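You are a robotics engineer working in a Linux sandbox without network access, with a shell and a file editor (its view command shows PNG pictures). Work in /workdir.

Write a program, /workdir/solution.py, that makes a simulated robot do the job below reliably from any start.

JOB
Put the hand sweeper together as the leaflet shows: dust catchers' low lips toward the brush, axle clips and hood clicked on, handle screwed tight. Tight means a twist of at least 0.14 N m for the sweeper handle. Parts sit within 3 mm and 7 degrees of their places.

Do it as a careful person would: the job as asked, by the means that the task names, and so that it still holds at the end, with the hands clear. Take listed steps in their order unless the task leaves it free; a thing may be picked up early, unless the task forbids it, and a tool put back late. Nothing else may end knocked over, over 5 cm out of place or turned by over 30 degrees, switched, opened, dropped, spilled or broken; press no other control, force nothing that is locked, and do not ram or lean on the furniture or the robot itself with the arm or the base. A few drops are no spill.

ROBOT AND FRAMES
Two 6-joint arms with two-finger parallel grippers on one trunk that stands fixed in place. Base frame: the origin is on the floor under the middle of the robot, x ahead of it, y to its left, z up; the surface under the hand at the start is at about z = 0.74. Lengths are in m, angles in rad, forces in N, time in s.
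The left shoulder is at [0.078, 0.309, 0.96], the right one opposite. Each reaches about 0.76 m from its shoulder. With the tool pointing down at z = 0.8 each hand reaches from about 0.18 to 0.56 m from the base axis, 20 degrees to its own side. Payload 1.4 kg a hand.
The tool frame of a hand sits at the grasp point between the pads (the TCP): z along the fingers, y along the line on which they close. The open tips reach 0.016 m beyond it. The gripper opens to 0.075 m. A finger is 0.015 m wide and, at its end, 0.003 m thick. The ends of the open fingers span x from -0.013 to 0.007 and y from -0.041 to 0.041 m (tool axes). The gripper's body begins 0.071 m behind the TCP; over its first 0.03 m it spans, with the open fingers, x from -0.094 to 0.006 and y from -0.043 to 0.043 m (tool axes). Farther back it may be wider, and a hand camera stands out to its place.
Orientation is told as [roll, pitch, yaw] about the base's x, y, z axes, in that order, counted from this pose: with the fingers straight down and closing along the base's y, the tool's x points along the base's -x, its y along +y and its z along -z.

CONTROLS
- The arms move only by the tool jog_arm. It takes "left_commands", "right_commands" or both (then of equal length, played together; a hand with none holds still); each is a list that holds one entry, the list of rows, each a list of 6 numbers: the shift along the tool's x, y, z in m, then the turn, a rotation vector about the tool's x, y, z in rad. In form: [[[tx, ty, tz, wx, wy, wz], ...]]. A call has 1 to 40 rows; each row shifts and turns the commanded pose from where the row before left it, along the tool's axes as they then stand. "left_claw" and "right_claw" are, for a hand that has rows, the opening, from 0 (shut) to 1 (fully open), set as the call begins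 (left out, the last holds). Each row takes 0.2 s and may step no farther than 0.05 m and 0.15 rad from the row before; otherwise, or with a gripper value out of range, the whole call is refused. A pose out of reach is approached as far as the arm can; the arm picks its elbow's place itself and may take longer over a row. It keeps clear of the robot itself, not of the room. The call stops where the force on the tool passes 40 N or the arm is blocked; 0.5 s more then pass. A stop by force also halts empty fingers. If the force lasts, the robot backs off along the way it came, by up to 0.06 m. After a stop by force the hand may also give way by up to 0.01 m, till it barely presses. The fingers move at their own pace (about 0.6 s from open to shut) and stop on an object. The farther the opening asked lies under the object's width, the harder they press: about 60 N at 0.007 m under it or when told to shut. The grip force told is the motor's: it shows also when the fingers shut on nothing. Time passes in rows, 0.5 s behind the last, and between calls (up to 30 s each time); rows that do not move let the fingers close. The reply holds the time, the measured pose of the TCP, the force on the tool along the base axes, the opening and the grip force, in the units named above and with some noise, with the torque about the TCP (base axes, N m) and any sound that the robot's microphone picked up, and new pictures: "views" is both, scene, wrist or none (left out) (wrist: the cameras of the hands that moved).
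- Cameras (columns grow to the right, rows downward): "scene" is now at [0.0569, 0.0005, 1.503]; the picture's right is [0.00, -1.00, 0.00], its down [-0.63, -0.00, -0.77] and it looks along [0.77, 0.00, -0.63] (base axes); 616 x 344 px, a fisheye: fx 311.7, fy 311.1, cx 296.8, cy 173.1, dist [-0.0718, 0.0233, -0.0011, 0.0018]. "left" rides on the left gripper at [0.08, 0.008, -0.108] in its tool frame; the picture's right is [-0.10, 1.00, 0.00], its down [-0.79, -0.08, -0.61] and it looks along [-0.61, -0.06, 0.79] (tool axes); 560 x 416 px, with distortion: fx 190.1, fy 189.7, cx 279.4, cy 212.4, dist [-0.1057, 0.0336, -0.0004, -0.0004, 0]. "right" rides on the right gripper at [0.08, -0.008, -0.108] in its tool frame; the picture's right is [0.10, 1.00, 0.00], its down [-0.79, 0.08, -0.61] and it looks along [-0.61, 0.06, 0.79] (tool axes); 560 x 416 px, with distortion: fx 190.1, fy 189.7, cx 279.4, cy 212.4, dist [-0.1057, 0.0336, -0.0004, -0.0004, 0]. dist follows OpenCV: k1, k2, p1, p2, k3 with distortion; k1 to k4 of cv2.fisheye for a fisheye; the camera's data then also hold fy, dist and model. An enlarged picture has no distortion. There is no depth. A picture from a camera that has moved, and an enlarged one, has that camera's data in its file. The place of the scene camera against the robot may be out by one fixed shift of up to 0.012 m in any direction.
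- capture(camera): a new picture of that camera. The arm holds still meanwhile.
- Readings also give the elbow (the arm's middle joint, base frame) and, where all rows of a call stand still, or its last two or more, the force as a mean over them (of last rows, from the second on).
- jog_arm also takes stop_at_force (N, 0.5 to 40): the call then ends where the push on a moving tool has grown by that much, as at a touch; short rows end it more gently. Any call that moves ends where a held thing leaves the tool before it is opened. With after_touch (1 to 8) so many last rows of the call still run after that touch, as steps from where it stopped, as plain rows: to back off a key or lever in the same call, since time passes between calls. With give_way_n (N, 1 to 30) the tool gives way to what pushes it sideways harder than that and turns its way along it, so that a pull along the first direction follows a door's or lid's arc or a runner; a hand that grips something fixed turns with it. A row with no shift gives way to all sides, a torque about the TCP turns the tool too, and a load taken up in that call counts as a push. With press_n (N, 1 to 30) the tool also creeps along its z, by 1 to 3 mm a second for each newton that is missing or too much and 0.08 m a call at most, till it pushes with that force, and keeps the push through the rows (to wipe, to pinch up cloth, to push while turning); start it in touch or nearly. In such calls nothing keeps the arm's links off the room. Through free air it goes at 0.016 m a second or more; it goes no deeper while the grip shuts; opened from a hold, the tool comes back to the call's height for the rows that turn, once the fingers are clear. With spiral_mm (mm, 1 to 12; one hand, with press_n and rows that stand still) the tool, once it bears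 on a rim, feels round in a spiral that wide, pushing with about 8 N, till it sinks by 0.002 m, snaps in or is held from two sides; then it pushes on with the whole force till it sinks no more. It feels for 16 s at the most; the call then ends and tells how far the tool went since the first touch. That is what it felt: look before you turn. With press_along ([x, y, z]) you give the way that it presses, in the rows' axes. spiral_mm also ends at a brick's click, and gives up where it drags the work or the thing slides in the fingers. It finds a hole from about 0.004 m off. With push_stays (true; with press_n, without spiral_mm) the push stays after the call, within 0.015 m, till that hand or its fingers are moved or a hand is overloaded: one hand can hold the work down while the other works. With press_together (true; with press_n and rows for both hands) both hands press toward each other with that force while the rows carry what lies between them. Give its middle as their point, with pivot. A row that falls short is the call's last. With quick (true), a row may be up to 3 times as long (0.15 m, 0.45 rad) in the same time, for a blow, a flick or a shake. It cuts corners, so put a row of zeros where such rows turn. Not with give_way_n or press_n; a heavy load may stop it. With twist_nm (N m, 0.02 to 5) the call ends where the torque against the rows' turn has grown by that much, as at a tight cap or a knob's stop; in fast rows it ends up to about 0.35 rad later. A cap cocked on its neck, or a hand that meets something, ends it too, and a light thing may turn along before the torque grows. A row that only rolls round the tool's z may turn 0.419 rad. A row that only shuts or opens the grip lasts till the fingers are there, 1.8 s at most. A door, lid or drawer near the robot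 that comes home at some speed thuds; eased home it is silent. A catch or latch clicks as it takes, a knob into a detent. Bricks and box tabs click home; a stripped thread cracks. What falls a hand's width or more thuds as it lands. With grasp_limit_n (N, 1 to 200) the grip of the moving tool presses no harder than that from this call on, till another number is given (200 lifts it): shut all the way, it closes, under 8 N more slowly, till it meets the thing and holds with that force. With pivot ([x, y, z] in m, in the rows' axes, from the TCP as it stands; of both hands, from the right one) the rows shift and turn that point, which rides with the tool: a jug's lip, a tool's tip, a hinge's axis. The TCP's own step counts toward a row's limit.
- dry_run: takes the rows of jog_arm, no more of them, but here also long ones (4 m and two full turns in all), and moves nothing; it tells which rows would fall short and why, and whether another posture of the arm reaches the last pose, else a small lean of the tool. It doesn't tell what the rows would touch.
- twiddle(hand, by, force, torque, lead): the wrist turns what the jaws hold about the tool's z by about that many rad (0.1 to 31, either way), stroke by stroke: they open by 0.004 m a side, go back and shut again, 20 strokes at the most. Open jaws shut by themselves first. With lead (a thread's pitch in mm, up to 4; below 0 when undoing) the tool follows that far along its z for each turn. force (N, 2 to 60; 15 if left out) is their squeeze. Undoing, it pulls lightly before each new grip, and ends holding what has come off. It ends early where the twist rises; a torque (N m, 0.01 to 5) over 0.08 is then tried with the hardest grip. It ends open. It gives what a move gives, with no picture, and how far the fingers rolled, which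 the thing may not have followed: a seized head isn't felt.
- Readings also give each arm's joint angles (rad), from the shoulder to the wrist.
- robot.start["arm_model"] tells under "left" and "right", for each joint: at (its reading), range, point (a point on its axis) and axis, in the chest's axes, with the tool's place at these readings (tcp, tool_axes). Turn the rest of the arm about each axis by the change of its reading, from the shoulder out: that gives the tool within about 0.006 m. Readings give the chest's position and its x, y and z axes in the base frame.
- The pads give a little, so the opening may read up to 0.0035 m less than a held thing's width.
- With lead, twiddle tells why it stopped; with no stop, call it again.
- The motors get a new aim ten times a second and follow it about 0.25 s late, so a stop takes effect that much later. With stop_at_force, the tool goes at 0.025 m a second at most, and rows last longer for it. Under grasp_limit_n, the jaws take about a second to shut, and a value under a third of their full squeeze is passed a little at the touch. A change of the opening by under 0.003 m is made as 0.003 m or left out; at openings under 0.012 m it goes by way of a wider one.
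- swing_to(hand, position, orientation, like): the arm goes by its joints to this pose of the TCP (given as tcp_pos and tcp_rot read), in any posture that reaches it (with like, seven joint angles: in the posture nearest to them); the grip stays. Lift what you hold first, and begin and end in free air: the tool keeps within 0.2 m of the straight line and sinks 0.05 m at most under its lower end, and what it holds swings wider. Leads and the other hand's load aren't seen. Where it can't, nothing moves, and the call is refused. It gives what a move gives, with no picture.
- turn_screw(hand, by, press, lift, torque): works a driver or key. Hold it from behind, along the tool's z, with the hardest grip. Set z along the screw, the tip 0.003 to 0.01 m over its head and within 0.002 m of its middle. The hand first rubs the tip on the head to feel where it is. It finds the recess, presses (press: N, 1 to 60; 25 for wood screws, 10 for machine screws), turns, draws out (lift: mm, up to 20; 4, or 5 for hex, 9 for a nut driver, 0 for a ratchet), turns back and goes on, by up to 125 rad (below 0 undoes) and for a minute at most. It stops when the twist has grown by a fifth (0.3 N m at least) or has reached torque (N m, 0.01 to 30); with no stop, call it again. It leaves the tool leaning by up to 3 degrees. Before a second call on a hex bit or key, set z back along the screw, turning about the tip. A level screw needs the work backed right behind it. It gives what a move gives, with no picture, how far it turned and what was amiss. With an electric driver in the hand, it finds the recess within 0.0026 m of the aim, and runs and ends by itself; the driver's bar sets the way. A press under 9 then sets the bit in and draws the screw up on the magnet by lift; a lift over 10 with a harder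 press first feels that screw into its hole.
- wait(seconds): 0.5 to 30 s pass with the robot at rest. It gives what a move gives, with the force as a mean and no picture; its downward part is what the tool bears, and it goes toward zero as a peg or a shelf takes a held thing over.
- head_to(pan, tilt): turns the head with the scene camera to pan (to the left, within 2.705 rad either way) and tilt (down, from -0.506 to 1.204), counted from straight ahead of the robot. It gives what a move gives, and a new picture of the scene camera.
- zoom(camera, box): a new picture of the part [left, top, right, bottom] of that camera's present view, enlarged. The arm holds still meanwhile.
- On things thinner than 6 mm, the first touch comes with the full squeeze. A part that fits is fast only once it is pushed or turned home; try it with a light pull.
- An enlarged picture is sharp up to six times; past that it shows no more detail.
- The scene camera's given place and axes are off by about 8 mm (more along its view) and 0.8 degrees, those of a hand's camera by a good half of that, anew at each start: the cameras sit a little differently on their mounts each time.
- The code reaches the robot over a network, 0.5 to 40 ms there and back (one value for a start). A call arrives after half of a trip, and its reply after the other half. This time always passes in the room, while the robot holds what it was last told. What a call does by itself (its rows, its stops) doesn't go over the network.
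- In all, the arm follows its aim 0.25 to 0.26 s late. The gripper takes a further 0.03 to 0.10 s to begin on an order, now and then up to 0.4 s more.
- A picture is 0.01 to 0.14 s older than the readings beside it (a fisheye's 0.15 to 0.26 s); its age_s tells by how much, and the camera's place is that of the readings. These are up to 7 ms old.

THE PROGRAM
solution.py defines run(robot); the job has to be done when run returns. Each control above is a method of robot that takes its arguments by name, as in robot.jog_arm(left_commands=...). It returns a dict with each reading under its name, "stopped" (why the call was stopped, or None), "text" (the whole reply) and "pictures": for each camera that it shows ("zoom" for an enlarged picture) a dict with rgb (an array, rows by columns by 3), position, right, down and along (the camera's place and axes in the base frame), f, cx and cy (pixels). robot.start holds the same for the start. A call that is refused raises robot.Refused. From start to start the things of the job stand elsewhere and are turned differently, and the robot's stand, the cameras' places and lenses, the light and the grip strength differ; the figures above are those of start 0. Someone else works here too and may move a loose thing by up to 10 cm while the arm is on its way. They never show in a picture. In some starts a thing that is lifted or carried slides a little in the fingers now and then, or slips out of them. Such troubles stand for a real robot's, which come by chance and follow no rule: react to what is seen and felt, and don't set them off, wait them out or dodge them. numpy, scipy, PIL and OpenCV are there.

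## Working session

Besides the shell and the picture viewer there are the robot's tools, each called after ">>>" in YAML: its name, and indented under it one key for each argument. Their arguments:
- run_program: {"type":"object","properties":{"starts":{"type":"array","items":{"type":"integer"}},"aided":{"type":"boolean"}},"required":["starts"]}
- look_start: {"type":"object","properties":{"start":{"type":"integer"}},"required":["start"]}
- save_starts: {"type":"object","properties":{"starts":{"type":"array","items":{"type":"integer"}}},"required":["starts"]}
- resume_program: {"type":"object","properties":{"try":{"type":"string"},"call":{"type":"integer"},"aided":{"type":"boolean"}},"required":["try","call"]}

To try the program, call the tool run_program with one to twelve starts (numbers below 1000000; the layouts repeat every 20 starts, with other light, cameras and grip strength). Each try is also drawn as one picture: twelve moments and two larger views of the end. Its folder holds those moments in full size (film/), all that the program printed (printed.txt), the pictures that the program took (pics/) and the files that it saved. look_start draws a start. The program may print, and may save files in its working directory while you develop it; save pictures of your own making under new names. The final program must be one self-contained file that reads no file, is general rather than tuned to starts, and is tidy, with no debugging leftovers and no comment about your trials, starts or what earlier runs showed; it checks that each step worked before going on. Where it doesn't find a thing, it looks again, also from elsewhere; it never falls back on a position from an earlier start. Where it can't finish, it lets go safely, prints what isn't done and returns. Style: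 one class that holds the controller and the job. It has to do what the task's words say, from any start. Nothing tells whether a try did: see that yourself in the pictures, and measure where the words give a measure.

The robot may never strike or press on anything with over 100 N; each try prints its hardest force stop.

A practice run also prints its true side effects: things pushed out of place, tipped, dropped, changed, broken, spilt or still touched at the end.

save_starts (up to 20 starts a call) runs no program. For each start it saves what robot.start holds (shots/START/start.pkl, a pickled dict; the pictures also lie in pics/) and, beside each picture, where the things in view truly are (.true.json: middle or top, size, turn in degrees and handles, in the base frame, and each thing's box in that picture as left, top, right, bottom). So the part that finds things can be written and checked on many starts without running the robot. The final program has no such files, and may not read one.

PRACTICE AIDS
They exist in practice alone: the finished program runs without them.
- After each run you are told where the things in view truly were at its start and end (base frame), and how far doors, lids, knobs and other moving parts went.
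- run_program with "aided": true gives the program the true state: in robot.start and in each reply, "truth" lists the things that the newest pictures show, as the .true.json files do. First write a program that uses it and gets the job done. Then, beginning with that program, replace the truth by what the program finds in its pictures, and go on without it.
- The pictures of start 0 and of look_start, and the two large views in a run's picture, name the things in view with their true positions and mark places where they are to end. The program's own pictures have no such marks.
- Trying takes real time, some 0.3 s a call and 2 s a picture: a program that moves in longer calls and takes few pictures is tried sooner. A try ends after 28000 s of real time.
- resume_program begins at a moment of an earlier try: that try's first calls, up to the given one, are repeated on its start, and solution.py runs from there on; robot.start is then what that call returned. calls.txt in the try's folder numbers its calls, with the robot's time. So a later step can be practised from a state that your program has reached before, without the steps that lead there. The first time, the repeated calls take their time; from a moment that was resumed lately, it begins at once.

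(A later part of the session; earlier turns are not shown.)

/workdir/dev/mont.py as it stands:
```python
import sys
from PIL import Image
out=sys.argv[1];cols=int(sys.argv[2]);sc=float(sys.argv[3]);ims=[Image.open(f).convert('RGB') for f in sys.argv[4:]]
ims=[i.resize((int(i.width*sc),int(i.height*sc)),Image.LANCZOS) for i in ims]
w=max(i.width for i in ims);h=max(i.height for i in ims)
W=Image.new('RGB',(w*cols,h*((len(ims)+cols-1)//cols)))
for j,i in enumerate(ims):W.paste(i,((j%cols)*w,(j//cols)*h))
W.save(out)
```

>>> run_program:
  starts: [0,1,2,3]

```text
start 0: the program crashed; ended at 1904 s after 849 calls; force stops 0; side effects: sweeper handle is still touched; picture: runs/027_start0/film.png
truly, at the start (base frame, m): brush roller middle [0.352, -0.117, 0.769], turned 0.0 degrees; sweeper wheel middle [0.362, 0.238, 0.769], turned 0.0 degrees; sweeper wheel middle [0.362, 0.178, 0.769], turned 0.0 degrees; sweeper wheel middle [0.362, 0.118, 0.769], turned 0.0 degrees; sweeper wheel middle [0.362, 0.058, 0.769], turned 0.0 degrees; brush comb middle [0.417, -0.117, 0.769], turned -90.0 degrees; brush comb middle [0.457, -0.117, 0.769], turned -90.0 degrees; dust catcher middle [0.331, 0.354, 0.772], turned 84.0 degrees; dust catcher middle [0.422, 0.423, 0.772], turned -90.0 degrees; axle clip middle [0.538, -0.096, 0.753], turned -118.0 degrees; axle clip middle [0.604, -0.042, 0.753], turned 2.0 degrees; sweeper hood middle [0.544, 0.423, 0.777], turned -90.0 degrees; sweeper handle middle [0.597, -0.217, 0.82], turned -90.0 degrees; sweeper work board middle [0.472, 0.148, 0.756], turned -90.0 degrees; sweeper frame middle [0.512, 0.148, 0.766], turned -90.0 degrees
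truly, at the end (base frame, m): brush roller middle [0.512, 0.148, 0.77], turned 0.0 degrees; sweeper wheel middle [0.549, 0.242, 0.77], turned -2.0 degrees; sweeper wheel middle [0.477, 0.243, 0.77], turned 0.0 degrees; sweeper wheel middle [0.548, 0.054, 0.77], turned 0.0 degrees; sweeper wheel middle [0.476, 0.054, 0.77], turned 0.0 degrees; brush comb middle [0.537, 0.149, 0.783], turned -90.0 degrees; brush comb middle [0.487, 0.149, 0.783], turned -90.0 degrees; dust catcher middle [0.564, 0.148, 0.776], turned 90.0 degrees; dust catcher middle [0.462, 0.149, 0.776], turned -90.0 degrees; axle clip middle [0.513, 0.229, 0.788], turned -90.0 degrees; axle clip middle [0.512, 0.067, 0.788], turned -90.0 degrees; sweeper hood middle [0.512, 0.148, 0.799], turned -90.0 degrees; sweeper handle middle [0.512, 0.148, 0.883], turned -60.0 degrees; sweeper frame middle [0.512, 0.148, 0.766], turned -90.0 degrees; sweeper work board middle [0.472, 0.149, 0.756], turned -90.0 degrees; staff t-shirt middle [0.769, 0.254, 0.786], its own corners (two of the hem, then the upper outer ends) [[0.671, 0.296, 0.742], [0.702, 0.278, 0.741], [0.671, 0.215, 0.771], [0.673, 0.228, 0.744]], the middle of its top edge [0.827, 0.233, 0.819], 12% lying open
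Traceback (most recent call last):
  File "solution.py", line 1698, in logged
    try: return step(*d)
                ~~~~^^^^
  File "solution.py", line 1493, in tighten
    raise Setback('the handle does not come tight')
<run_path>.Setback: the handle does not come tight

During handling of the above exception, another exception occurred:

Traceback (most recent call last):
  File "solution.py", line 1738, in run
    try:j.run()
        ~~~~~^^
  File "solution.py", line 1553, in run
    self.assemble()
    ~~~~~~~~~~~~~^^
  File "solution.py", line 1548, in assemble
    self.insist(self.tighten, next(part for part in self.parts if part.kind is HANDLE))
    ~~~~~~~~~~~^^^^^^^^^^^^^^^^^^^^^^^^^^^^^^^^^^^^^^^^^^^^^^^^^^^^^^^^^^^^^^^^^^^^^^^^
  File "solution.py", line 1703, in insist
    super().insist(logged, *d); s.checkpoint(d[0].name if d and hasattr(d[0], 'name') else '')
    ~~~~~~~~~~~~~~^^^^^^^^^^^^
  File "solution.py", line 1529, in insist
    if step(*details):
       ~~~~^^^^^^^^^^
  File "solution.py", line 1701, in logged
    if s.setbacks > MAXSET: raise RuntimeError('too many setbacks')
                            ^^^^^^^^^^^^^^^^^^^^^^^^^^^^^^^^^^^^^^^
RuntimeError: too many setbacks

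start 1: the program crashed; ended at 184 s after 133 calls; force stops 0; side effects: sweeper wheel1 is still touched; picture: runs/027_start1/film.png
truly, at the start (base frame, m): brush roller middle [0.352, -0.117, 0.769], turned 0.0 degrees; sweeper wheel middle [0.362, 0.238, 0.769], turned 0.0 degrees; sweeper wheel middle [0.362, 0.178, 0.769], turned 0.0 degrees; sweeper wheel middle [0.362, 0.118, 0.769], turned 0.0 degrees; sweeper wheel middle [0.362, 0.058, 0.769], turned 0.0 degrees; brush comb middle [0.417, -0.117, 0.769], turned -90.0 degrees; brush comb middle [0.457, -0.117, 0.769], turned -90.0 degrees; dust catcher middle [0.321, 0.41, 0.772], turned -112.0 degrees; dust catcher middle [0.422, 0.423, 0.772], turned -90.0 degrees; axle clip middle [0.507, -0.097, 0.768], turned 0.0 degrees; axle clip middle [0.557, -0.097, 0.768], turned 0.0 degrees; sweeper hood middle [0.544, 0.423, 0.777], turned -90.0 degrees; sweeper handle middle [0.597, -0.217, 0.82], turned -90.0 degrees; sweeper work board middle [0.472, 0.148, 0.756], turned -90.0 degrees; sweeper frame middle [0.512, 0.148, 0.766], turned -90.0 degrees
truly, at the end (base frame, m): brush roller middle [0.351, -0.117, 0.769], turned 0.0 degrees; sweeper wheel middle [0.547, 0.242, 0.77], turned -180.0 degrees; sweeper wheel middle [0.548, 0.244, 0.812], turned 2.0 degrees; sweeper wheel middle [0.361, 0.118, 0.769], turned 0.0 degrees; sweeper wheel middle [0.361, 0.058, 0.769], turned 0.0 degrees; brush comb middle [0.417, -0.117, 0.769], turned -90.0 degrees; brush comb middle [0.457, -0.117, 0.769], turned -90.0 degrees; dust catcher middle [0.321, 0.41, 0.772], turned -112.0 degrees; dust catcher middle [0.422, 0.423, 0.772], turned -90.0 degrees; axle clip middle [0.507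, -0.097, 0.768], turned 0.0 degrees; axle clip middle [0.557, -0.097, 0.768], turned 0.0 degrees; sweeper hood middle [0.544, 0.423, 0.777], turned -90.0 degrees; sweeper handle middle [0.597, -0.217, 0.82], turned -90.0 degrees; sweeper frame middle [0.512, 0.148, 0.766], turned -90.0 degrees; sweeper work board middle [0.472, 0.148, 0.756], turned -90.0 degrees; staff t-shirt middle [0.769, 0.254, 0.786], its own corners (two of the hem, then the upper outer ends) [[0.671, 0.296, 0.742], [0.702, 0.278, 0.741], [0.671, 0.215, 0.771], [0.673, 0.228, 0.744]], the middle of its top edge [0.827, 0.233, 0.819], 12% lying open
Traceback (most recent call last):
  File "solution.py", line 1698, in logged
    try: return step(*d)
                ~~~~^^^^
  File "solution.py", line 1448, in advance
    self.put(arm, route.place, goal)
    ~~~~~~~~^^^^^^^^^^^^^^^^^^^^^^^^
  File "solution.py", line 1408, in put
    raise Setback(f'the {sort.name} catches on the frame')
<run_path>.Setback: the wheel catches on the frame

During handling of the above exception, another exception occurred:

Traceback (most recent call last):
  File "solution.py", line 1738, in run
    try:j.run()
        ~~~~~^^
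  File "solution.py", line 1553, in run
    self.assemble()
    ~~~~~~~~~~~~~^^
  File "solution.py", line 1547, in assemble
    self.insist(self.advance, sort, goal)
    ~~~~~~~~~~~^^^^^^^^^^^^^^^^^^^^^^^^^^
  File "solution.py", line 1703, in insist
    super().insist(logged, *d); s.checkpoint(d[0].name if d and hasattr(d[0], 'name') else '')
    ~~~~~~~~~~~~~~^^^^^^^^^^^^
  File "solution.py", line 1529, in insist
    if step(*details):
       ~~~~^^^^^^^^^^
  File "solution.py", line 1701, in logged
    if s.setbacks > MAXSET: raise RuntimeError('too many setbacks')
                            ^^^^^^^^^^^^^^^^^^^^^^^^^^^^^^^^^^^^^^^
RuntimeError: too many setbacks

start 2: the program crashed; ended at 201 s after 137 calls; force stops 0; side effects: sweeper wheel2 is still touched; picture: runs/027_start2/film.png
truly, at the start (base frame, m): brush roller middle [0.402, -0.117, 0.769], turned 0.0 degrees; sweeper wheel middle [0.412, 0.238, 0.769], turned 0.0 degrees; sweeper wheel middle [0.412, 0.178, 0.769], turned 0.0 degrees; sweeper wheel middle [0.412, 0.118, 0.769], turned 0.0 degrees; sweeper wheel middle [0.412, 0.058, 0.769], turned 0.0 degrees; brush comb middle [0.467, -0.117, 0.769], turned -90.0 degrees; brush comb middle [0.507, -0.117, 0.769], turned -90.0 degrees; dust catcher middle [0.4, 0.423, 0.772], turned -90.0 degrees; dust catcher middle [0.472, 0.423, 0.772], turned -90.0 degrees; axle clip middle [0.566, -0.064, 0.759], turned -24.0 degrees; axle clip middle [0.661, -0.092, 0.753], turned -168.0 degrees; sweeper hood middle [0.594, 0.423, 0.777], turned -90.0 degrees; sweeper handle middle [0.647, -0.217, 0.82], turned -90.0 degrees
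truly, at the end (base frame, m): brush roller middle [0.402, -0.117, 0.769], turned 0.0 degrees; sweeper wheel middle [0.597, 0.241, 0.77], turned 0.0 degrees; sweeper wheel middle [0.525, 0.242, 0.77], turned -180.0 degrees; sweeper wheel middle [0.523, 0.244, 0.813], turned 2.0 degrees; sweeper wheel middle [0.412, 0.058, 0.769], turned 0.0 degrees; brush comb middle [0.467, -0.117, 0.769], turned -90.0 degrees; brush comb middle [0.507, -0.117, 0.769], turned -90.0 degrees; dust catcher middle [0.4, 0.423, 0.772], turned -90.0 degrees; dust catcher middle [0.472, 0.423, 0.772], turned -90.0 degrees; axle clip middle [0.566, -0.065, 0.759], turned -25.0 degrees; axle clip middle [0.661, -0.092, 0.753], turned -168.0 degrees; sweeper hood middle [0.594, 0.423, 0.777], turned -90.0 degrees; sweeper handle middle [0.647, -0.217, 0.82], turned -90.0 degrees; sweeper frame middle [0.562, 0.148, 0.766], turned -90.0 degrees; sweeper work board middle [0.522, 0.148, 0.756], turned -90.0 degrees; staff t-shirt middle [0.819, 0.254, 0.786], its own corners (two of the hem, then the upper outer ends) [[0.721, 0.296, 0.742], [0.752, 0.278, 0.741], [0.721, 0.215, 0.771], [0.723, 0.228, 0.744]], the middle of its top edge [0.877, 0.233, 0.819], 12% lying open
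Traceback (most recent call last):
  File "solution.py", line 1698, in logged
    try: return step(*d)
                ~~~~^^^^
  File "solution.py", line 1448, in advance
    self.put(arm, route.place, goal)
    ~~~~~~~~^^^^^^^^^^^^^^^^^^^^^^^^
  File "solution.py", line 1408, in put
    raise Setback(f'the {sort.name} catches on the frame')
<run_path>.Setback: the wheel catches on the frame

During handling of the above exception, another exception occurred:

Traceback (most recent call last):
  File "solution.py", line 1738, in run
    try:j.run()
        ~~~~~^^
  File "solution.py", line 1553, in run
    self.assemble()
    ~~~~~~~~~~~~~^^
  File "solution.py", line 1547, in assemble
    self.insist(self.advance, sort, goal)
    ~~~~~~~~~~~^^^^^^^^^^^^^^^^^^^^^^^^^^
  File "solution.py", line 1703, in insist
    super().insist(logged, *d); s.checkpoint(d[0].name if d and hasattr(d[0], 'name') else '')
    ~~~~~~~~~~~~~~^^^^^^^^^^^^
  File "solution.py", line 1529, in insist
    if step(*details):
       ~~~~^^^^^^^^^^
  File "solution.py", line 1701, in logged
    if s.setbacks > MAXSET: raise RuntimeError('too many setbacks')
                            ^^^^^^^^^^^^^^^^^^^^^^^^^^^^^^^^^^^^^^^
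RuntimeError: too many setbacks

start 3: the program crashed; ended at 583 s after 414 calls; force stops 0; side effects: none; picture: runs/027_start3/film.png
truly, at the start (base frame, m): brush roller middle [0.302, -0.117, 0.769], turned 0.0 degrees; sweeper wheel middle [0.312, 0.238, 0.769], turned 0.0 degrees; sweeper wheel middle [0.312, 0.178, 0.769], turned 0.0 degrees; sweeper wheel middle [0.312, 0.118, 0.769], turned 0.0 degrees; sweeper wheel middle [0.312, 0.058, 0.769], turned 0.0 degrees; brush comb middle [0.367, -0.117, 0.769], turned -90.0 degrees; brush comb middle [0.407, -0.117, 0.769], turned -90.0 degrees; dust catcher middle [0.3, 0.423, 0.772], turned -90.0 degrees; dust catcher middle [0.372, 0.423, 0.772], turned -90.0 degrees; axle clip middle [0.565, 0.071, 0.753], turned 176.0 degrees; axle clip middle [0.557, -0.122, 0.753], turned 26.0 degrees; sweeper hood middle [0.494, 0.423, 0.777], turned -90.0 degrees; sweeper handle middle [0.547, -0.217, 0.82], turned -90.0 degrees; sweeper work board middle [0.422, 0.148, 0.756], turned -90.0 degrees; sweeper frame middle [0.462, 0.148, 0.766], turned -90.0 degrees
truly, at the end (base frame, m): brush roller middle [0.463, 0.148, 0.77], turned 0.0 degrees; sweeper wheel middle [0.498, 0.241, 0.77], turned 0.0 degrees; sweeper wheel middle [0.426, 0.242, 0.77], turned 0.0 degrees; sweeper wheel middle [0.498, 0.054, 0.77], turned 0.0 degrees; sweeper wheel middle [0.426, 0.055, 0.77], turned 0.0 degrees; brush comb middle [0.487, 0.147, 0.783], turned -90.0 degrees; brush comb middle [0.437, 0.148, 0.783], turned -90.0 degrees; dust catcher middle [0.513, 0.148, 0.776], turned 90.0 degrees; dust catcher middle [0.411, 0.149, 0.776], turned -90.0 degrees; axle clip middle [0.462, 0.067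, 0.788], turned 90.0 degrees; axle clip middle [0.463, 0.229, 0.788], turned -90.0 degrees; sweeper hood middle [0.462, 0.148, 0.799], turned -90.0 degrees; sweeper handle middle [0.165, 0.078, 0.059], turned 19.0 degrees
Traceback (most recent call last):
  File "solution.py", line 1698, in logged
    try: return step(*d)
                ~~~~^^^^
  File "solution.py", line 1437, in advance
    raise Setback(f'no {sort.name} is found within reach')
<run_path>.Setback: no handle is found within reach

During handling of the above exception, another exception occurred:

Traceback (most recent call last):
  File "solution.py", line 1738, in run
    try:j.run()
        ~~~~~^^
  File "solution.py", line 1553, in run
    self.assemble()
    ~~~~~~~~~~~~~^^
  File "solution.py", line 1547, in assemble
    self.insist(self.advance, sort, goal)
    ~~~~~~~~~~~^^^^^^^^^^^^^^^^^^^^^^^^^^
  File "solution.py", line 1703, in insist
    super().insist(logged, *d); s.checkpoint(d[0].name if d and hasattr(d[0], 'name') else '')
    ~~~~~~~~~~~~~~^^^^^^^^^^^^
  File "solution.py", line 1529, in insist
    if step(*details):
       ~~~~^^^^^^^^^^
  File "solution.py", line 1701, in logged
    if s.setbacks > MAXSET: raise RuntimeError('too many setbacks')
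                            ^^^^^^^^^^^^^^^^^^^^^^^^^^^^^^^^^^^^^^^
RuntimeError: too many setbacks
```

```bash
cd /workdir; cat > dev/lg.sh <<'E'
#!/bin/sh
# lg.sh RUN_start [from to] [width]
awk -v a=${2:-0} -v b=${3:-99999} '{n=$1; sub("#","",n); if(n+0>=a && n+0<=b) print}' /workdir/runs/$1/log.txt | sed 's/array//g; s/np.float64//g; s/  */ /g; s/\[ /[/g' | cut -c1-${4:-170}
E
cat > dev/sum.sh <<'E'
#!/bin/sh
for d in /workdir/runs/$1*; do echo "== $(basename $d)"; grep "SETBACK\|JIGGLE\|'stopped'\|thud\|crack\|rror\|TEXT" $d/log.txt | sed 's/array//g; s/  */ /g; s/\[ /[/g' | cut -c1-${2:-130} | head -${3:-25}; grep -v '^ \|^$' $d/printed.txt | tail -1 | cut -c1-200; done
E
chmod +x dev/*.sh; dev/sum.sh 027 130 14; dev/lg.sh 027_start0 360 450 | grep -v "look\|frame \["
```

```text
== 027_start0
#339 t458 JIGGLE 1.5 [0.18 0.21 25.55 0.15 -0.01 0.07] -> [0.75 0.42 23.73 0.13 -0.3 0.21] F [-2.8 0.6 0.1]
#372 t500 JIGGLE 1.5 [2.63 1.75 76.37 -0.24 -0.78 29.71] -> [1.01 -0.44 73.97 -0.32 -0.26 29.41] F [-5.1 -4.5 0.7]
#461 t753 SETBACK the handle does not come tight
#558 t1040 SETBACK the handle does not come tight
#655 t1327 SETBACK the handle does not come tight
#752 t1618 SETBACK the handle does not come tight
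#849 t1904 SETBACK the handle does not come tight
RuntimeError: too many setbacks
== 027_start1
#42 t63 SETBACK the wheel does not sit in its place
#64 t97 JIGGLE 1.5 [52.82 93.01 56.88 -0.45 -3.65 0.08] -> [55.21 92.78 54.8 -0.45 -4.06 -0.06] F [-4.4 0.7 1.7]
#65 t100 JIGGLE 2.5 [55.21 92.78 54.8 -0.45 -4.06 -0.06] -> [55.05 92.41 54.91 -0.61 -4.17 0.07] F [-2.6 0.1 0.4]
#66 t105 JIGGLE 4 [55.05 92.41 54.91 -0.61 -4.17 0.07] -> [55.04 91.9 55.01 -0.71 -3.94 -0.02] F [-1.5 0.9 1.2]
#67 t107 SETBACK the wheel catches on the frame
#81 t119 JIGGLE 1.5 [53.08 91.94 56.45 -0.33 -3.86 0.01] -> [54.02 91.9 56.26 -0.33 -4.03 0.03] F [-1.3 0.3 1.7]
#82 t122 JIGGLE 2.5 [54.02 91.9 56.26 -0.33 -4.03 0.03] -> [54.43 91.73 55.75 -0.33 -3.92 -0.08] F [-2.4 0.4 1.3]
#83 t127 JIGGLE 4 [54.43 91.73 55.75 -0.33 -3.92 -0.08] -> [53.65 91.55 56.1 -0.49 -4.43 -0.05] F [-2. 1.1 2.3]
#84 t129 SETBACK the wheel catches on the frame
#110 t150 JIGGLE 1.5 [54.24 92.73 55.69 -0.31 -4. 0.02] -> [54.49 92.55 55.88 -0.31 -3.77 -0.06] F [-3.6 0.8 2.2]
#111 t153 JIGGLE 2.5 [54.49 92.55 55.88 -0.31 -3.77 -0.06] -> [55.28 92.28 55.51 -0.41 -4.11 0. ] F [1.9 -0.1 2.9]
#112 t158 JIGGLE 4 [55.28 92.28 55.51 -0.41 -4.11 0. ] -> [54.68 92.48 55.59 -0.31 -3.89 -0.2 ] F [-3. -0.1 1.6]
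#113 t159 SETBACK the wheel catches on the frame
#130 t174 JIGGLE 1.5 [54.63 93.83 55.65 -0.14 -3.9 0.06] -> [55.92 93.91 55.27 -0.14 -4.3 0.17] F [-1.3 0.7 1.9]
RuntimeError: too many setbacks
== 027_start2
#54 t82 SETBACK the wheel does not sit in its place
#81 t121 JIGGLE 1.5 [-35.42 91.93 59.15 -0.36 -0.4 -0.05] -> [-35.5 91.97 59.45 -0.4 -0.8 -0.02] F [-3.2 0. 5.7]
#82 t124 JIGGLE 2.5 [-35.5 91.97 59.45 -0.4 -0.8 -0.02] -> [-35.48 92.1 59.48 -0.41 -1.09 -0.14] F [-3.9 0.6 5.2]
#83 t129 JIGGLE 4 [-35.48 92.1 59.48 -0.41 -1.09 -0.14] -> [-17.13 91.19 54.66 -0.41 -4.53 0.02] F [-3.5 0.3 0.7]
#84 t131 SETBACK the wheel catches on the frame
#101 t146 JIGGLE 1.5 [-20.02 94.69 55.75 -0.12 -3.51 0.17] -> [-18.45 94.72 55.17 -0.1 -3.91 0.2 ] F [-2.4 0.4 1.4]
#102 t150 JIGGLE 2.5 [-18.45 94.72 55.17 -0.1 -3.91 0.2 ] -> [-16.83 94.07 54.44 -0.32 -4.49 0.07] F [-0.9 -0.3 2.5]
#103 t154 JIGGLE 4 [-16.83 94.07 54.44 -0.32 -4.49 0.07] -> [-15.4 94.17 53.12 -0.25 -4.6 0.15] F [-2. 0.5 2.1]
#104 t156 SETBACK the wheel catches on the frame
#111 t164 JIGGLE 1.5 [-26.73 93.57 58.09 0.11 -2.12 0.12] -> [-19.12 92.52 56.24 -0.12 -3.73 0.13] F [1.9 -0.3 3.6]
#112 t167 JIGGLE 2.5 [-19.12 92.52 56.24 -0.12 -3.73 0.13] -> [-17.01 92.2 53.97 -0.18 -4.08 0. ] F [-1.9 0.2 1.3]
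#113 t172 JIGGLE 4 [-17.01 92.2 53.97 -0.18 -4.08 0. ] -> [-16.54 92.18 53.58 -0.22 -4.48 0.04] F [-1.8 1.1 2.8]
#114 t173 SETBACK the wheel catches on the frame
#134 t191 JIGGLE 1.5 [-34.42 94.78 58.21 0.11 -0.31 -0.01] -> [-33.25 94.9 58.79 0.12 -0.82 0.02] F [-0.9 1.2 6.6]
RuntimeError: too many setbacks
== 027_start3
#160 t230 JIGGLE 1.5 [0.97 81.26 34.22 0.11 0.68 -179.86] -> [1.46 81.58 34.53 -0.06 0.46 -179.86] F [-4.8 1.2 4.9]
#161 t234 JIGGLE 2.5 [1.46 81.58 34.53 -0.06 0.46 -179.86] -> [1.19 81.86 34.32 -0.11 0.57 -179.91] F [-6.4 0.3 6.4]
#162 t238 JIGGLE 4 [1.19 81.86 34.32 -0.11 0.57 -179.91] -> [1.27 81.36 34.33 -0. 0.46 -179.99] F [-5.1 0.8 6.1]
#163 t240 SETBACK the axle clip catches on the frame
#183 t258 JIGGLE 1.5 [1.46 81.03 34.54 0. 0.53 -179.93] -> [1.81 81.16 34.74 -0.05 0.53 -179.91] F [-2.7 1.2 5.6]
#184 t261 JIGGLE 2.5 [1.81 81.16 34.74 -0.05 0.53 -179.91] -> [1.63 82.38 34.13 -0.36 0.65 -179.88] F [-3.9 0.2 6.3]
#185 t266 JIGGLE 4 [1.63 82.38 34.13 -0.36 0.65 -179.88] -> [3.32 80.19 35.54 0.23 1.04 179.97] F [-4.7 0.2 4.9]
#186 t268 SETBACK the axle clip catches on the frame
#210 t296 SETBACK the fingers do not get down to the axle clip
#407 t571 SETBACK the handle is not in the fingers as it was
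 #410 jog_arm {'heard': 'thud'}
 #411 jog_arm {'heard': 'thud, thud'}
#414 t581 SETBACK no handle is found within reach
RuntimeError: too many setbacks
#372 t500 JIGGLE 1.5 [2.63 1.75 76.37 -0.24 -0.78 29.71] -> [1.01 -0.44 73.97 -0.32 -0.26 29.41] F [-5.1 -4.5 0.7]
#373 t503 swing right -5 -30 twist 0.05 F [-4.3 -6.9 0.6] op 26.1 59.5
#373 t503 LET GO at [0.41 0.88 73.48 -0.23 -0.29 -0.57] F [-4.3 -6.9 0.6]
#377 t507 refit handle [(0.77, 148)] [40.28 -0.11 74.22 -1.12 -1.71 30.03] by [0.37 0.01 1.18 -0.12 -2.04 0. ]
#377 t507 == checkpoint handle
#385 t530 swing left 40 -70 twist 0.04 F [-3.1 -2.6 0.7] op 26.1 18.6
#388 t532 refit handle [(0.89, 117)] [40.01 -0.33 72.61 -0.39 0.01 30.01] by [0.1 -0.21 -0.43 -0.35 -0.18 -0. ]
#389 t539 swing left -60 50 twist -0.03 F [-3. 3.4 0.1] op 40.2 0.1
#391 t548 swing left 40 -70 twist 0.06 F [-3.6 0.2 1.1] op 26.1 18.0
#394 t550 refit handle [(0.93, 123)] [39.97 -0.08 72.01 -0.46 0.08 30.01] by [-0.04 0.25 -0.59 -0.09 0.02 -0. ]
#395 t557 swing left -60 50 twist 0.01 F [-5.7 4.3 -0.3] op 40.2 0.0
#397 t566 swing left 40 -70 twist 0.07 F [-4.1 -0.4 2. ] op 26.1 18.2
#400 t568 refit handle [(0.87, 39)] [39.84 0.25 71.5 -0.4 0.2 30.01] by [-0.13 0.33 -0.51 -0.01 0.14 -0. ]
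#401 t575 swing left -60 50 twist -0.05 F [-4.2 5.1 -1.1] op 40.2 0.0
#403 t585 swing left 40 -70 twist 0.09 F [-5.1 0.9 2.5] op 26.1 18.1
#406 t586 refit handle [(0.0, 0)] [39.84 0.25 71.5 -0.4 0.2 30.01] by [0. 0. 0. -0. -0. 0.]
#407 t593 swing left -60 50 twist -0.01 F [-2.2 2.4 0. ] op 40.2 0.1
#409 t603 swing left 40 -70 twist 0.08 F [-4.5 -0.2 1.6] op 26.1 17.6
#412 t604 refit handle [(0.0, 0)] [39.84 0.25 71.5 -0.4 0.2 30.01] by [0. 0. 0. -0. -0. 0.]
#413 t611 swing left -60 50 twist -0.03 F [-2. 2.1 0. ] op 40.2 0.1
#415 t621 swing left 40 -70 twist 0.0 F [-1.1 0.4 3.9] op 26.1 18.0
#418 t623 refit handle [(0.0, 0)] [39.84 0.25 71.5 -0.4 0.2 30.01] by [0. 0. 0. -0. -0. 0.]
#419 t630 swing left -60 50 twist -0.04 F [0.3 0.9 -0.5] op 40.2 0.1
#421 t639 swing left 40 -70 twist 0.08 F [-3.1 0.4 1.8] op 26.1 17.9
#424 t641 refit handle [(0.0, 0)] [39.84 0.25 71.5 -0.4 0.2 30.01] by [0. 0. 0. -0. -0. 0.]
#425 t648 swing left -60 50 twist -0.06 F [-4. 4.1 -0.6] op 40.2 0.0
#427 t657 swing left 40 -70 twist 0.08 F [-3.7 1.1 2.7] op 26.1 18.3
#430 t659 refit handle [(0.0, 0)] [39.84 0.25 71.5 -0.4 0.2 30.01] by [0. 0. 0. -0. -0. 0.]
#431 t666 swing left -60 50 twist 0.04 F [-1.6 2.2 -0.8] op 40.2 0.1
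#433 t675 swing left 40 -70 twist 0.31 F [-3.6 -0.7 1.6] op 26.1 17.5
#436 t677 refit handle [(0.0, 0)] [39.84 0.25 71.5 -0.4 0.2 30.01] by [0. 0. 0. -0. -0. 0.]
#437 t684 swing left -60 50 twist -0.02 F [-4. 4.5 -0.2] op 39.4 0.0
#439 t692 swing left 40 -70 twist 0.48 F [-3.7 -1.8 1.8] op 26.1 26.8
#442 t694 refit handle [(0.0, 0)] [39.84 0.25 71.5 -0.4 0.2 30.01] by [0. 0. 0. -0. -0. 0.]
#443 t701 swing left -60 50 twist -0.05 F [-3.1 2.6 -0.2] op 40.2 0.0
#445 t710 swing left 40 -70 twist 0.52 F [-4.2 -1.2 2.4] op 25.7 34.3
#448 t712 refit handle [(0.0, 0)] [39.84 0.25 71.5 -0.4 0.2 30.01] by [0. 0. 0. -0. -0. 0.]
#449 t718 swing left -60 50 twist -0.01 F [-3.5 3.8 -0.6] op 39.8 0.0
```

```bash
cd /workdir && for r in 023_start0 026_start0 027_start0 027_start1 027_start2 027_start3; do echo $r; ls -l --time-style=full-iso runs/$r/solution.py runs/$r/log.txt runs/$r/film.png $(ls runs/$r/ov/*.jpg | sed -n '1p;$p') | awk '{print "  ",$7,$9}'; tail -1 runs/$r/log.txt | cut -c1-30; done; du -sh runs; df -h /workdir | tail -1; nproc
```

```text
023_start0
   00:00:00.000000000 runs/023_start0/film.png
   19:46:52.230168580 runs/023_start0/log.txt
   19:20:48.425630020 runs/023_start0/ov/0306.jpg
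   19:46:52.224899676 runs/023_start0/ov/0554.jpg
   19:18:57.290660810 runs/023_start0/solution.py
#554 t1124 cpu 22 offsets [arr
026_start0
   00:00:00.000000000 runs/026_start0/film.png
   20:15:03.045635454 runs/026_start0/log.txt
   20:00:28.197519944 runs/026_start0/ov/0359.jpg
   20:15:03.041608181 runs/026_start0/ov/0509.jpg
   20:00:00.602868897 runs/026_start0/solution.py
#509 t827 cpu 11 offsets [arra
027_start0
   00:00:00.000000000 runs/027_start0/film.png
   21:42:54.105059932 runs/027_start0/log.txt
   20:18:54.289416472 runs/027_start0/ov/0004.jpg
   21:42:39.335018533 runs/027_start0/ov/0848.jpg
   20:18:44.301009648 runs/027_start0/solution.py
#849 t1904 cpu 134 offsets [ar
027_start1
   00:00:00.000000000 runs/027_start1/film.png
   20:29:01.708872981 runs/027_start1/log.txt
   20:18:54.268520078 runs/027_start1/ov/0004.jpg
   20:27:42.752644649 runs/027_start1/ov/0122.jpg
   20:18:42.130464696 runs/027_start1/solution.py
#133 t184 cpu 40 offsets [arra
027_start2
   00:00:00.000000000 runs/027_start2/film.png
   20:29:29.523942147 runs/027_start2/log.txt
   20:18:54.327833870 runs/027_start2/ov/0004.jpg
   20:28:09.855241014 runs/027_start2/ov/0126.jpg
   20:18:44.561840425 runs/027_start2/solution.py
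#137 t201 cpu 44 offsets [arra
027_start3
   00:00:00.000000000 runs/027_start3/film.png
   20:40:53.018620970 runs/027_start3/log.txt
   20:18:54.377546546 runs/027_start3/ov/0004.jpg
   20:40:53.011959326 runs/027_start3/ov/0414.jpg
   20:18:44.261413430 runs/027_start3/solution.py
#414 t581 cpu 103 offsets [arr
678M	runs
/dev/vda        252G  2.9G   79G   4% /
2
```

```bash
cd /workdir && dev/lg.sh 027_start1 20 60;  dev/lg.sh 027_start2 44 58; python3 dev/mont.py /tmp/m.jpg 2 1.0 runs/027_start1/ov/0042.jpg runs/027_start2/ov/0054.jpg runs/027_start0/ov/0400.jpg runs/027_start0/ov/0406.jpg
```

```text
#20 t44 look left [(0.81, 656)] at [69.76 97.68 90.56] surprise [-0.22 3.73 -0.01 -0.05 -0.03 0.24]
#20 t44 load [(0.76, 48)] in frame [35.67 97.57 69.5 -0.47 0.06 0.11] by [-0.04 -0.05 0.02 -0.22 -0. -0.03] op 12.0
#25 t48 look left [(0.81, 672)] at [68.24 92.72 75.74] surprise [-0.52 -1.09 -0.45 0.05 -0.05 -0.05]
#25 t48 frame [40.01 0.01 0.02 0. -0. 0.02]
#25 t48 load [(0.56, 40)] in frame [34.19 92.8 54.68 0.08 0.2 -0.23] by [0.06 0.04 0.04 -0.01 0. -0.01] op 12.0
#30 t51 look left [(0.81, 671)] at [68.71 94.82 75.19] surprise [-0.23 0.91 -0.63 0.01 0.06 0.11]
#30 t51 frame [39.97 -0.01 0.07 -0.01 -0.01 0. ]
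#30 t51 load [(0.7, 43)] in frame [34.63 95.12 54.04 0.47 0.04 0.11] by [-0.1 0.01 -0.07 -0.02 -0. 0. ] op 12.0
#33 t53 look left [(0.81, 668)] at [67.87 93.33 75.17] surprise [-0.35 -0.44 -0.15 -0.06 -0.11 0.11]
#33 t53 frame [39.97 0.01 0.06 -0. -0.01 -0.01]
#33 t53 load [(0.65, 42)] in frame [33.7 93.46 54.03 0.05 0.24 -0.01] by [-0. -0.01 0.04 -0.04 0. 0.01] op 12.0
#38 t60 LET GO at [35.84 93.38 24.52 0.11 0.13 0.01] F [-0.6 0. 3.6]
#42 t63 look left [(0.84, 695)] at [69.32 93.74 66. ] surprise [-0.36 0.28 -0.59 0.01 0. 0.04]
#42 t63 refit wheel [(0.48, 35)] [75.98 94. 20.56 -0. -0.01 -0.01] by [0. 0. 0. 0. 0. 0.]
#42 t63 find wheel [(0.44, 38), (0.65, 54), (0.42, 77), (0.68, 53), (0.21, 108), (0.28, 60), (0.29, 58), (0.57, 54), (0.7, 52), (0.65, 54), (0.21, 149), (0.25, 70), (0.3,
#42 t63 SETBACK the wheel does not sit in its place
#42 t63 == checkpoint recover
#44 t72 plan wheel None cpu 0.0
#44 t72 plan wheel (0.1, 'left', 'put', ([75.98, 94. , 24.06, -0. , -0.01, -0.01])) cpu 0.0
#44 t72 PICK left wheel [-110.5 30. 20.5 0. 0. 0. ] tool [0. -20. 0.]
#46 t76 look left [(0.91, 916)] at [-117.52 30.41 87.82] surprise [-0.57 -0.02 0.17 0.18 -0.12 -0.08]
#46 t76 refit wheel [(0.81, 41)] [-110.59 30.06 20.5 0. 0. -0.01] by [-0.09 0.06 -0. 0. 0. -0.01]
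#46 t76 find wheel [(0.81, 41)] [-110.59 30.06 20.5 0. 0. -0.01]
#48 t77 look left [(0.91, 837)] at [-118.13 30.46 67.35] surprise [0.06 0.18 0.02 0.03 -0.08 0.06]
#48 t77 refit wheel [(0.82, 45)] [-110.63 30.01 20.49 0.01 0. -0.01] by [-0.04 -0.05 -0.01 0.01 0. -0.01]
#49 t80 GRIP miss [1.42 -1.19 0.18 0.15 0.3 0.05]
#52 t83 look left [(0.88, 910)] at [-116.99 29.14 71.01] surprise [-0.22 0.6 -0.9 0.02 0.01 0.19]
#52 t83 load [(0.72, 60)] in frame [-150.59 29.21 50.19 0.16 -0.03 -0.06] by [-0.23 0.17 0.79 0.3 -0. 0.01] op 12.0
#52 t83 plan wheel (2.1, 'left', 'put', ([75.98, 94. , 24.06, -0. , -0.01, -0.01])) cpu 0.0
#54 t87 look left [(0.84, 643)] at [68.25 93.73 89.37] surprise [-0.1 -0.19 0.77 -0.2 -0.14 0.16]
#54 t87 load [(0.71, 46)] in frame [34.63 93.71 68.45 -0.3 0.06 0.13] by [0.04 0. -0.04 -0.06 0. 0.04] op 12.0
#57 t89 look left [(0.83, 627)] at [75.37 94.04 81.4 ] surprise [-0.13 0.55 0.01 0. -0.07 0.03]
#57 t89 frame [39.99 -0. 0.05 0. -0.02 0.01]
#57 t89 load [(0.73, 45)] in frame [42.35 94.04 60.65 -0.22 -1.38 -0.11] by [0.06 0.01 0.01 -0.01 -0. -0. ] op 12.0
#45 t72 look left [(0.93, 543)] at [-3.94 94.26 75.54] surprise [-0.1 0.14 -0.1 -0.04 0.05 0.02]
#45 t72 frame [39.97 0.01 0.02 0.01 -0.01 -0. ]
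#45 t72 load [(0.68, 61)] in frame [-38.53 94.04 54.17 -0.25 0.38 0.27] by [0.04 -0.02 -0.04 -0.02 0. 0.05] op 11.9
#50 t79 LET GO at [-35.79 94.57 23.59 0.1 -0.17 0.08] F [-3.2 0. 3.1]
#54 t82 look left [(0.95, 614)] at [-2.12 93.86 66.42] surprise [-0.27 -0.94 -1.19 0. 0.2 -0.17]
#54 t82 refit wheel [(0.51, 27)] [3.97 94.01 20.53 0.01 -0.01 -0. ] by [0. 0. 0. 0. 0. 0.]
#54 t82 find wheel [(0.55, 29), (0.66, 65), (0.48, 57), (0.62, 32), (0.6, 51), (0.63, 61), (0.68, 44), (0.19, 50), (0.15, 48), (0.34, 76), (0.2, 41), (0.11, 43), (0.28, 9
#54 t82 SETBACK the wheel does not sit in its place
#54 t82 == checkpoint recover
#56 t91 plan wheel None cpu 0.0
#56 t91 plan wheel (0.1, 'left', 'put', ([3.97, 94.01, 24.03, 0.01, -0.01, -0. ])) cpu 0.0
#56 t91 PICK left wheel [-110.5 -30. 20.5 0. 0. 0. ] tool [0. -10. 0.]
#58 t95 look left [(0.91, 793)] at [-110.66 -28.71 89.06] surprise [1.36 1.83 -0.02 0.42 -0.2 -0.03]
#58 t95 refit wheel [(0.92, 64)] [-110.58 -30.09 20.48 -0. 0. 0.01] by [-0.08 -0.09 -0.02 -0. 0. 0.01]
#58 t95 find wheel [(0.92, 64)] [-110.58 -30.09 20.48 -0. 0. 0.01]
```

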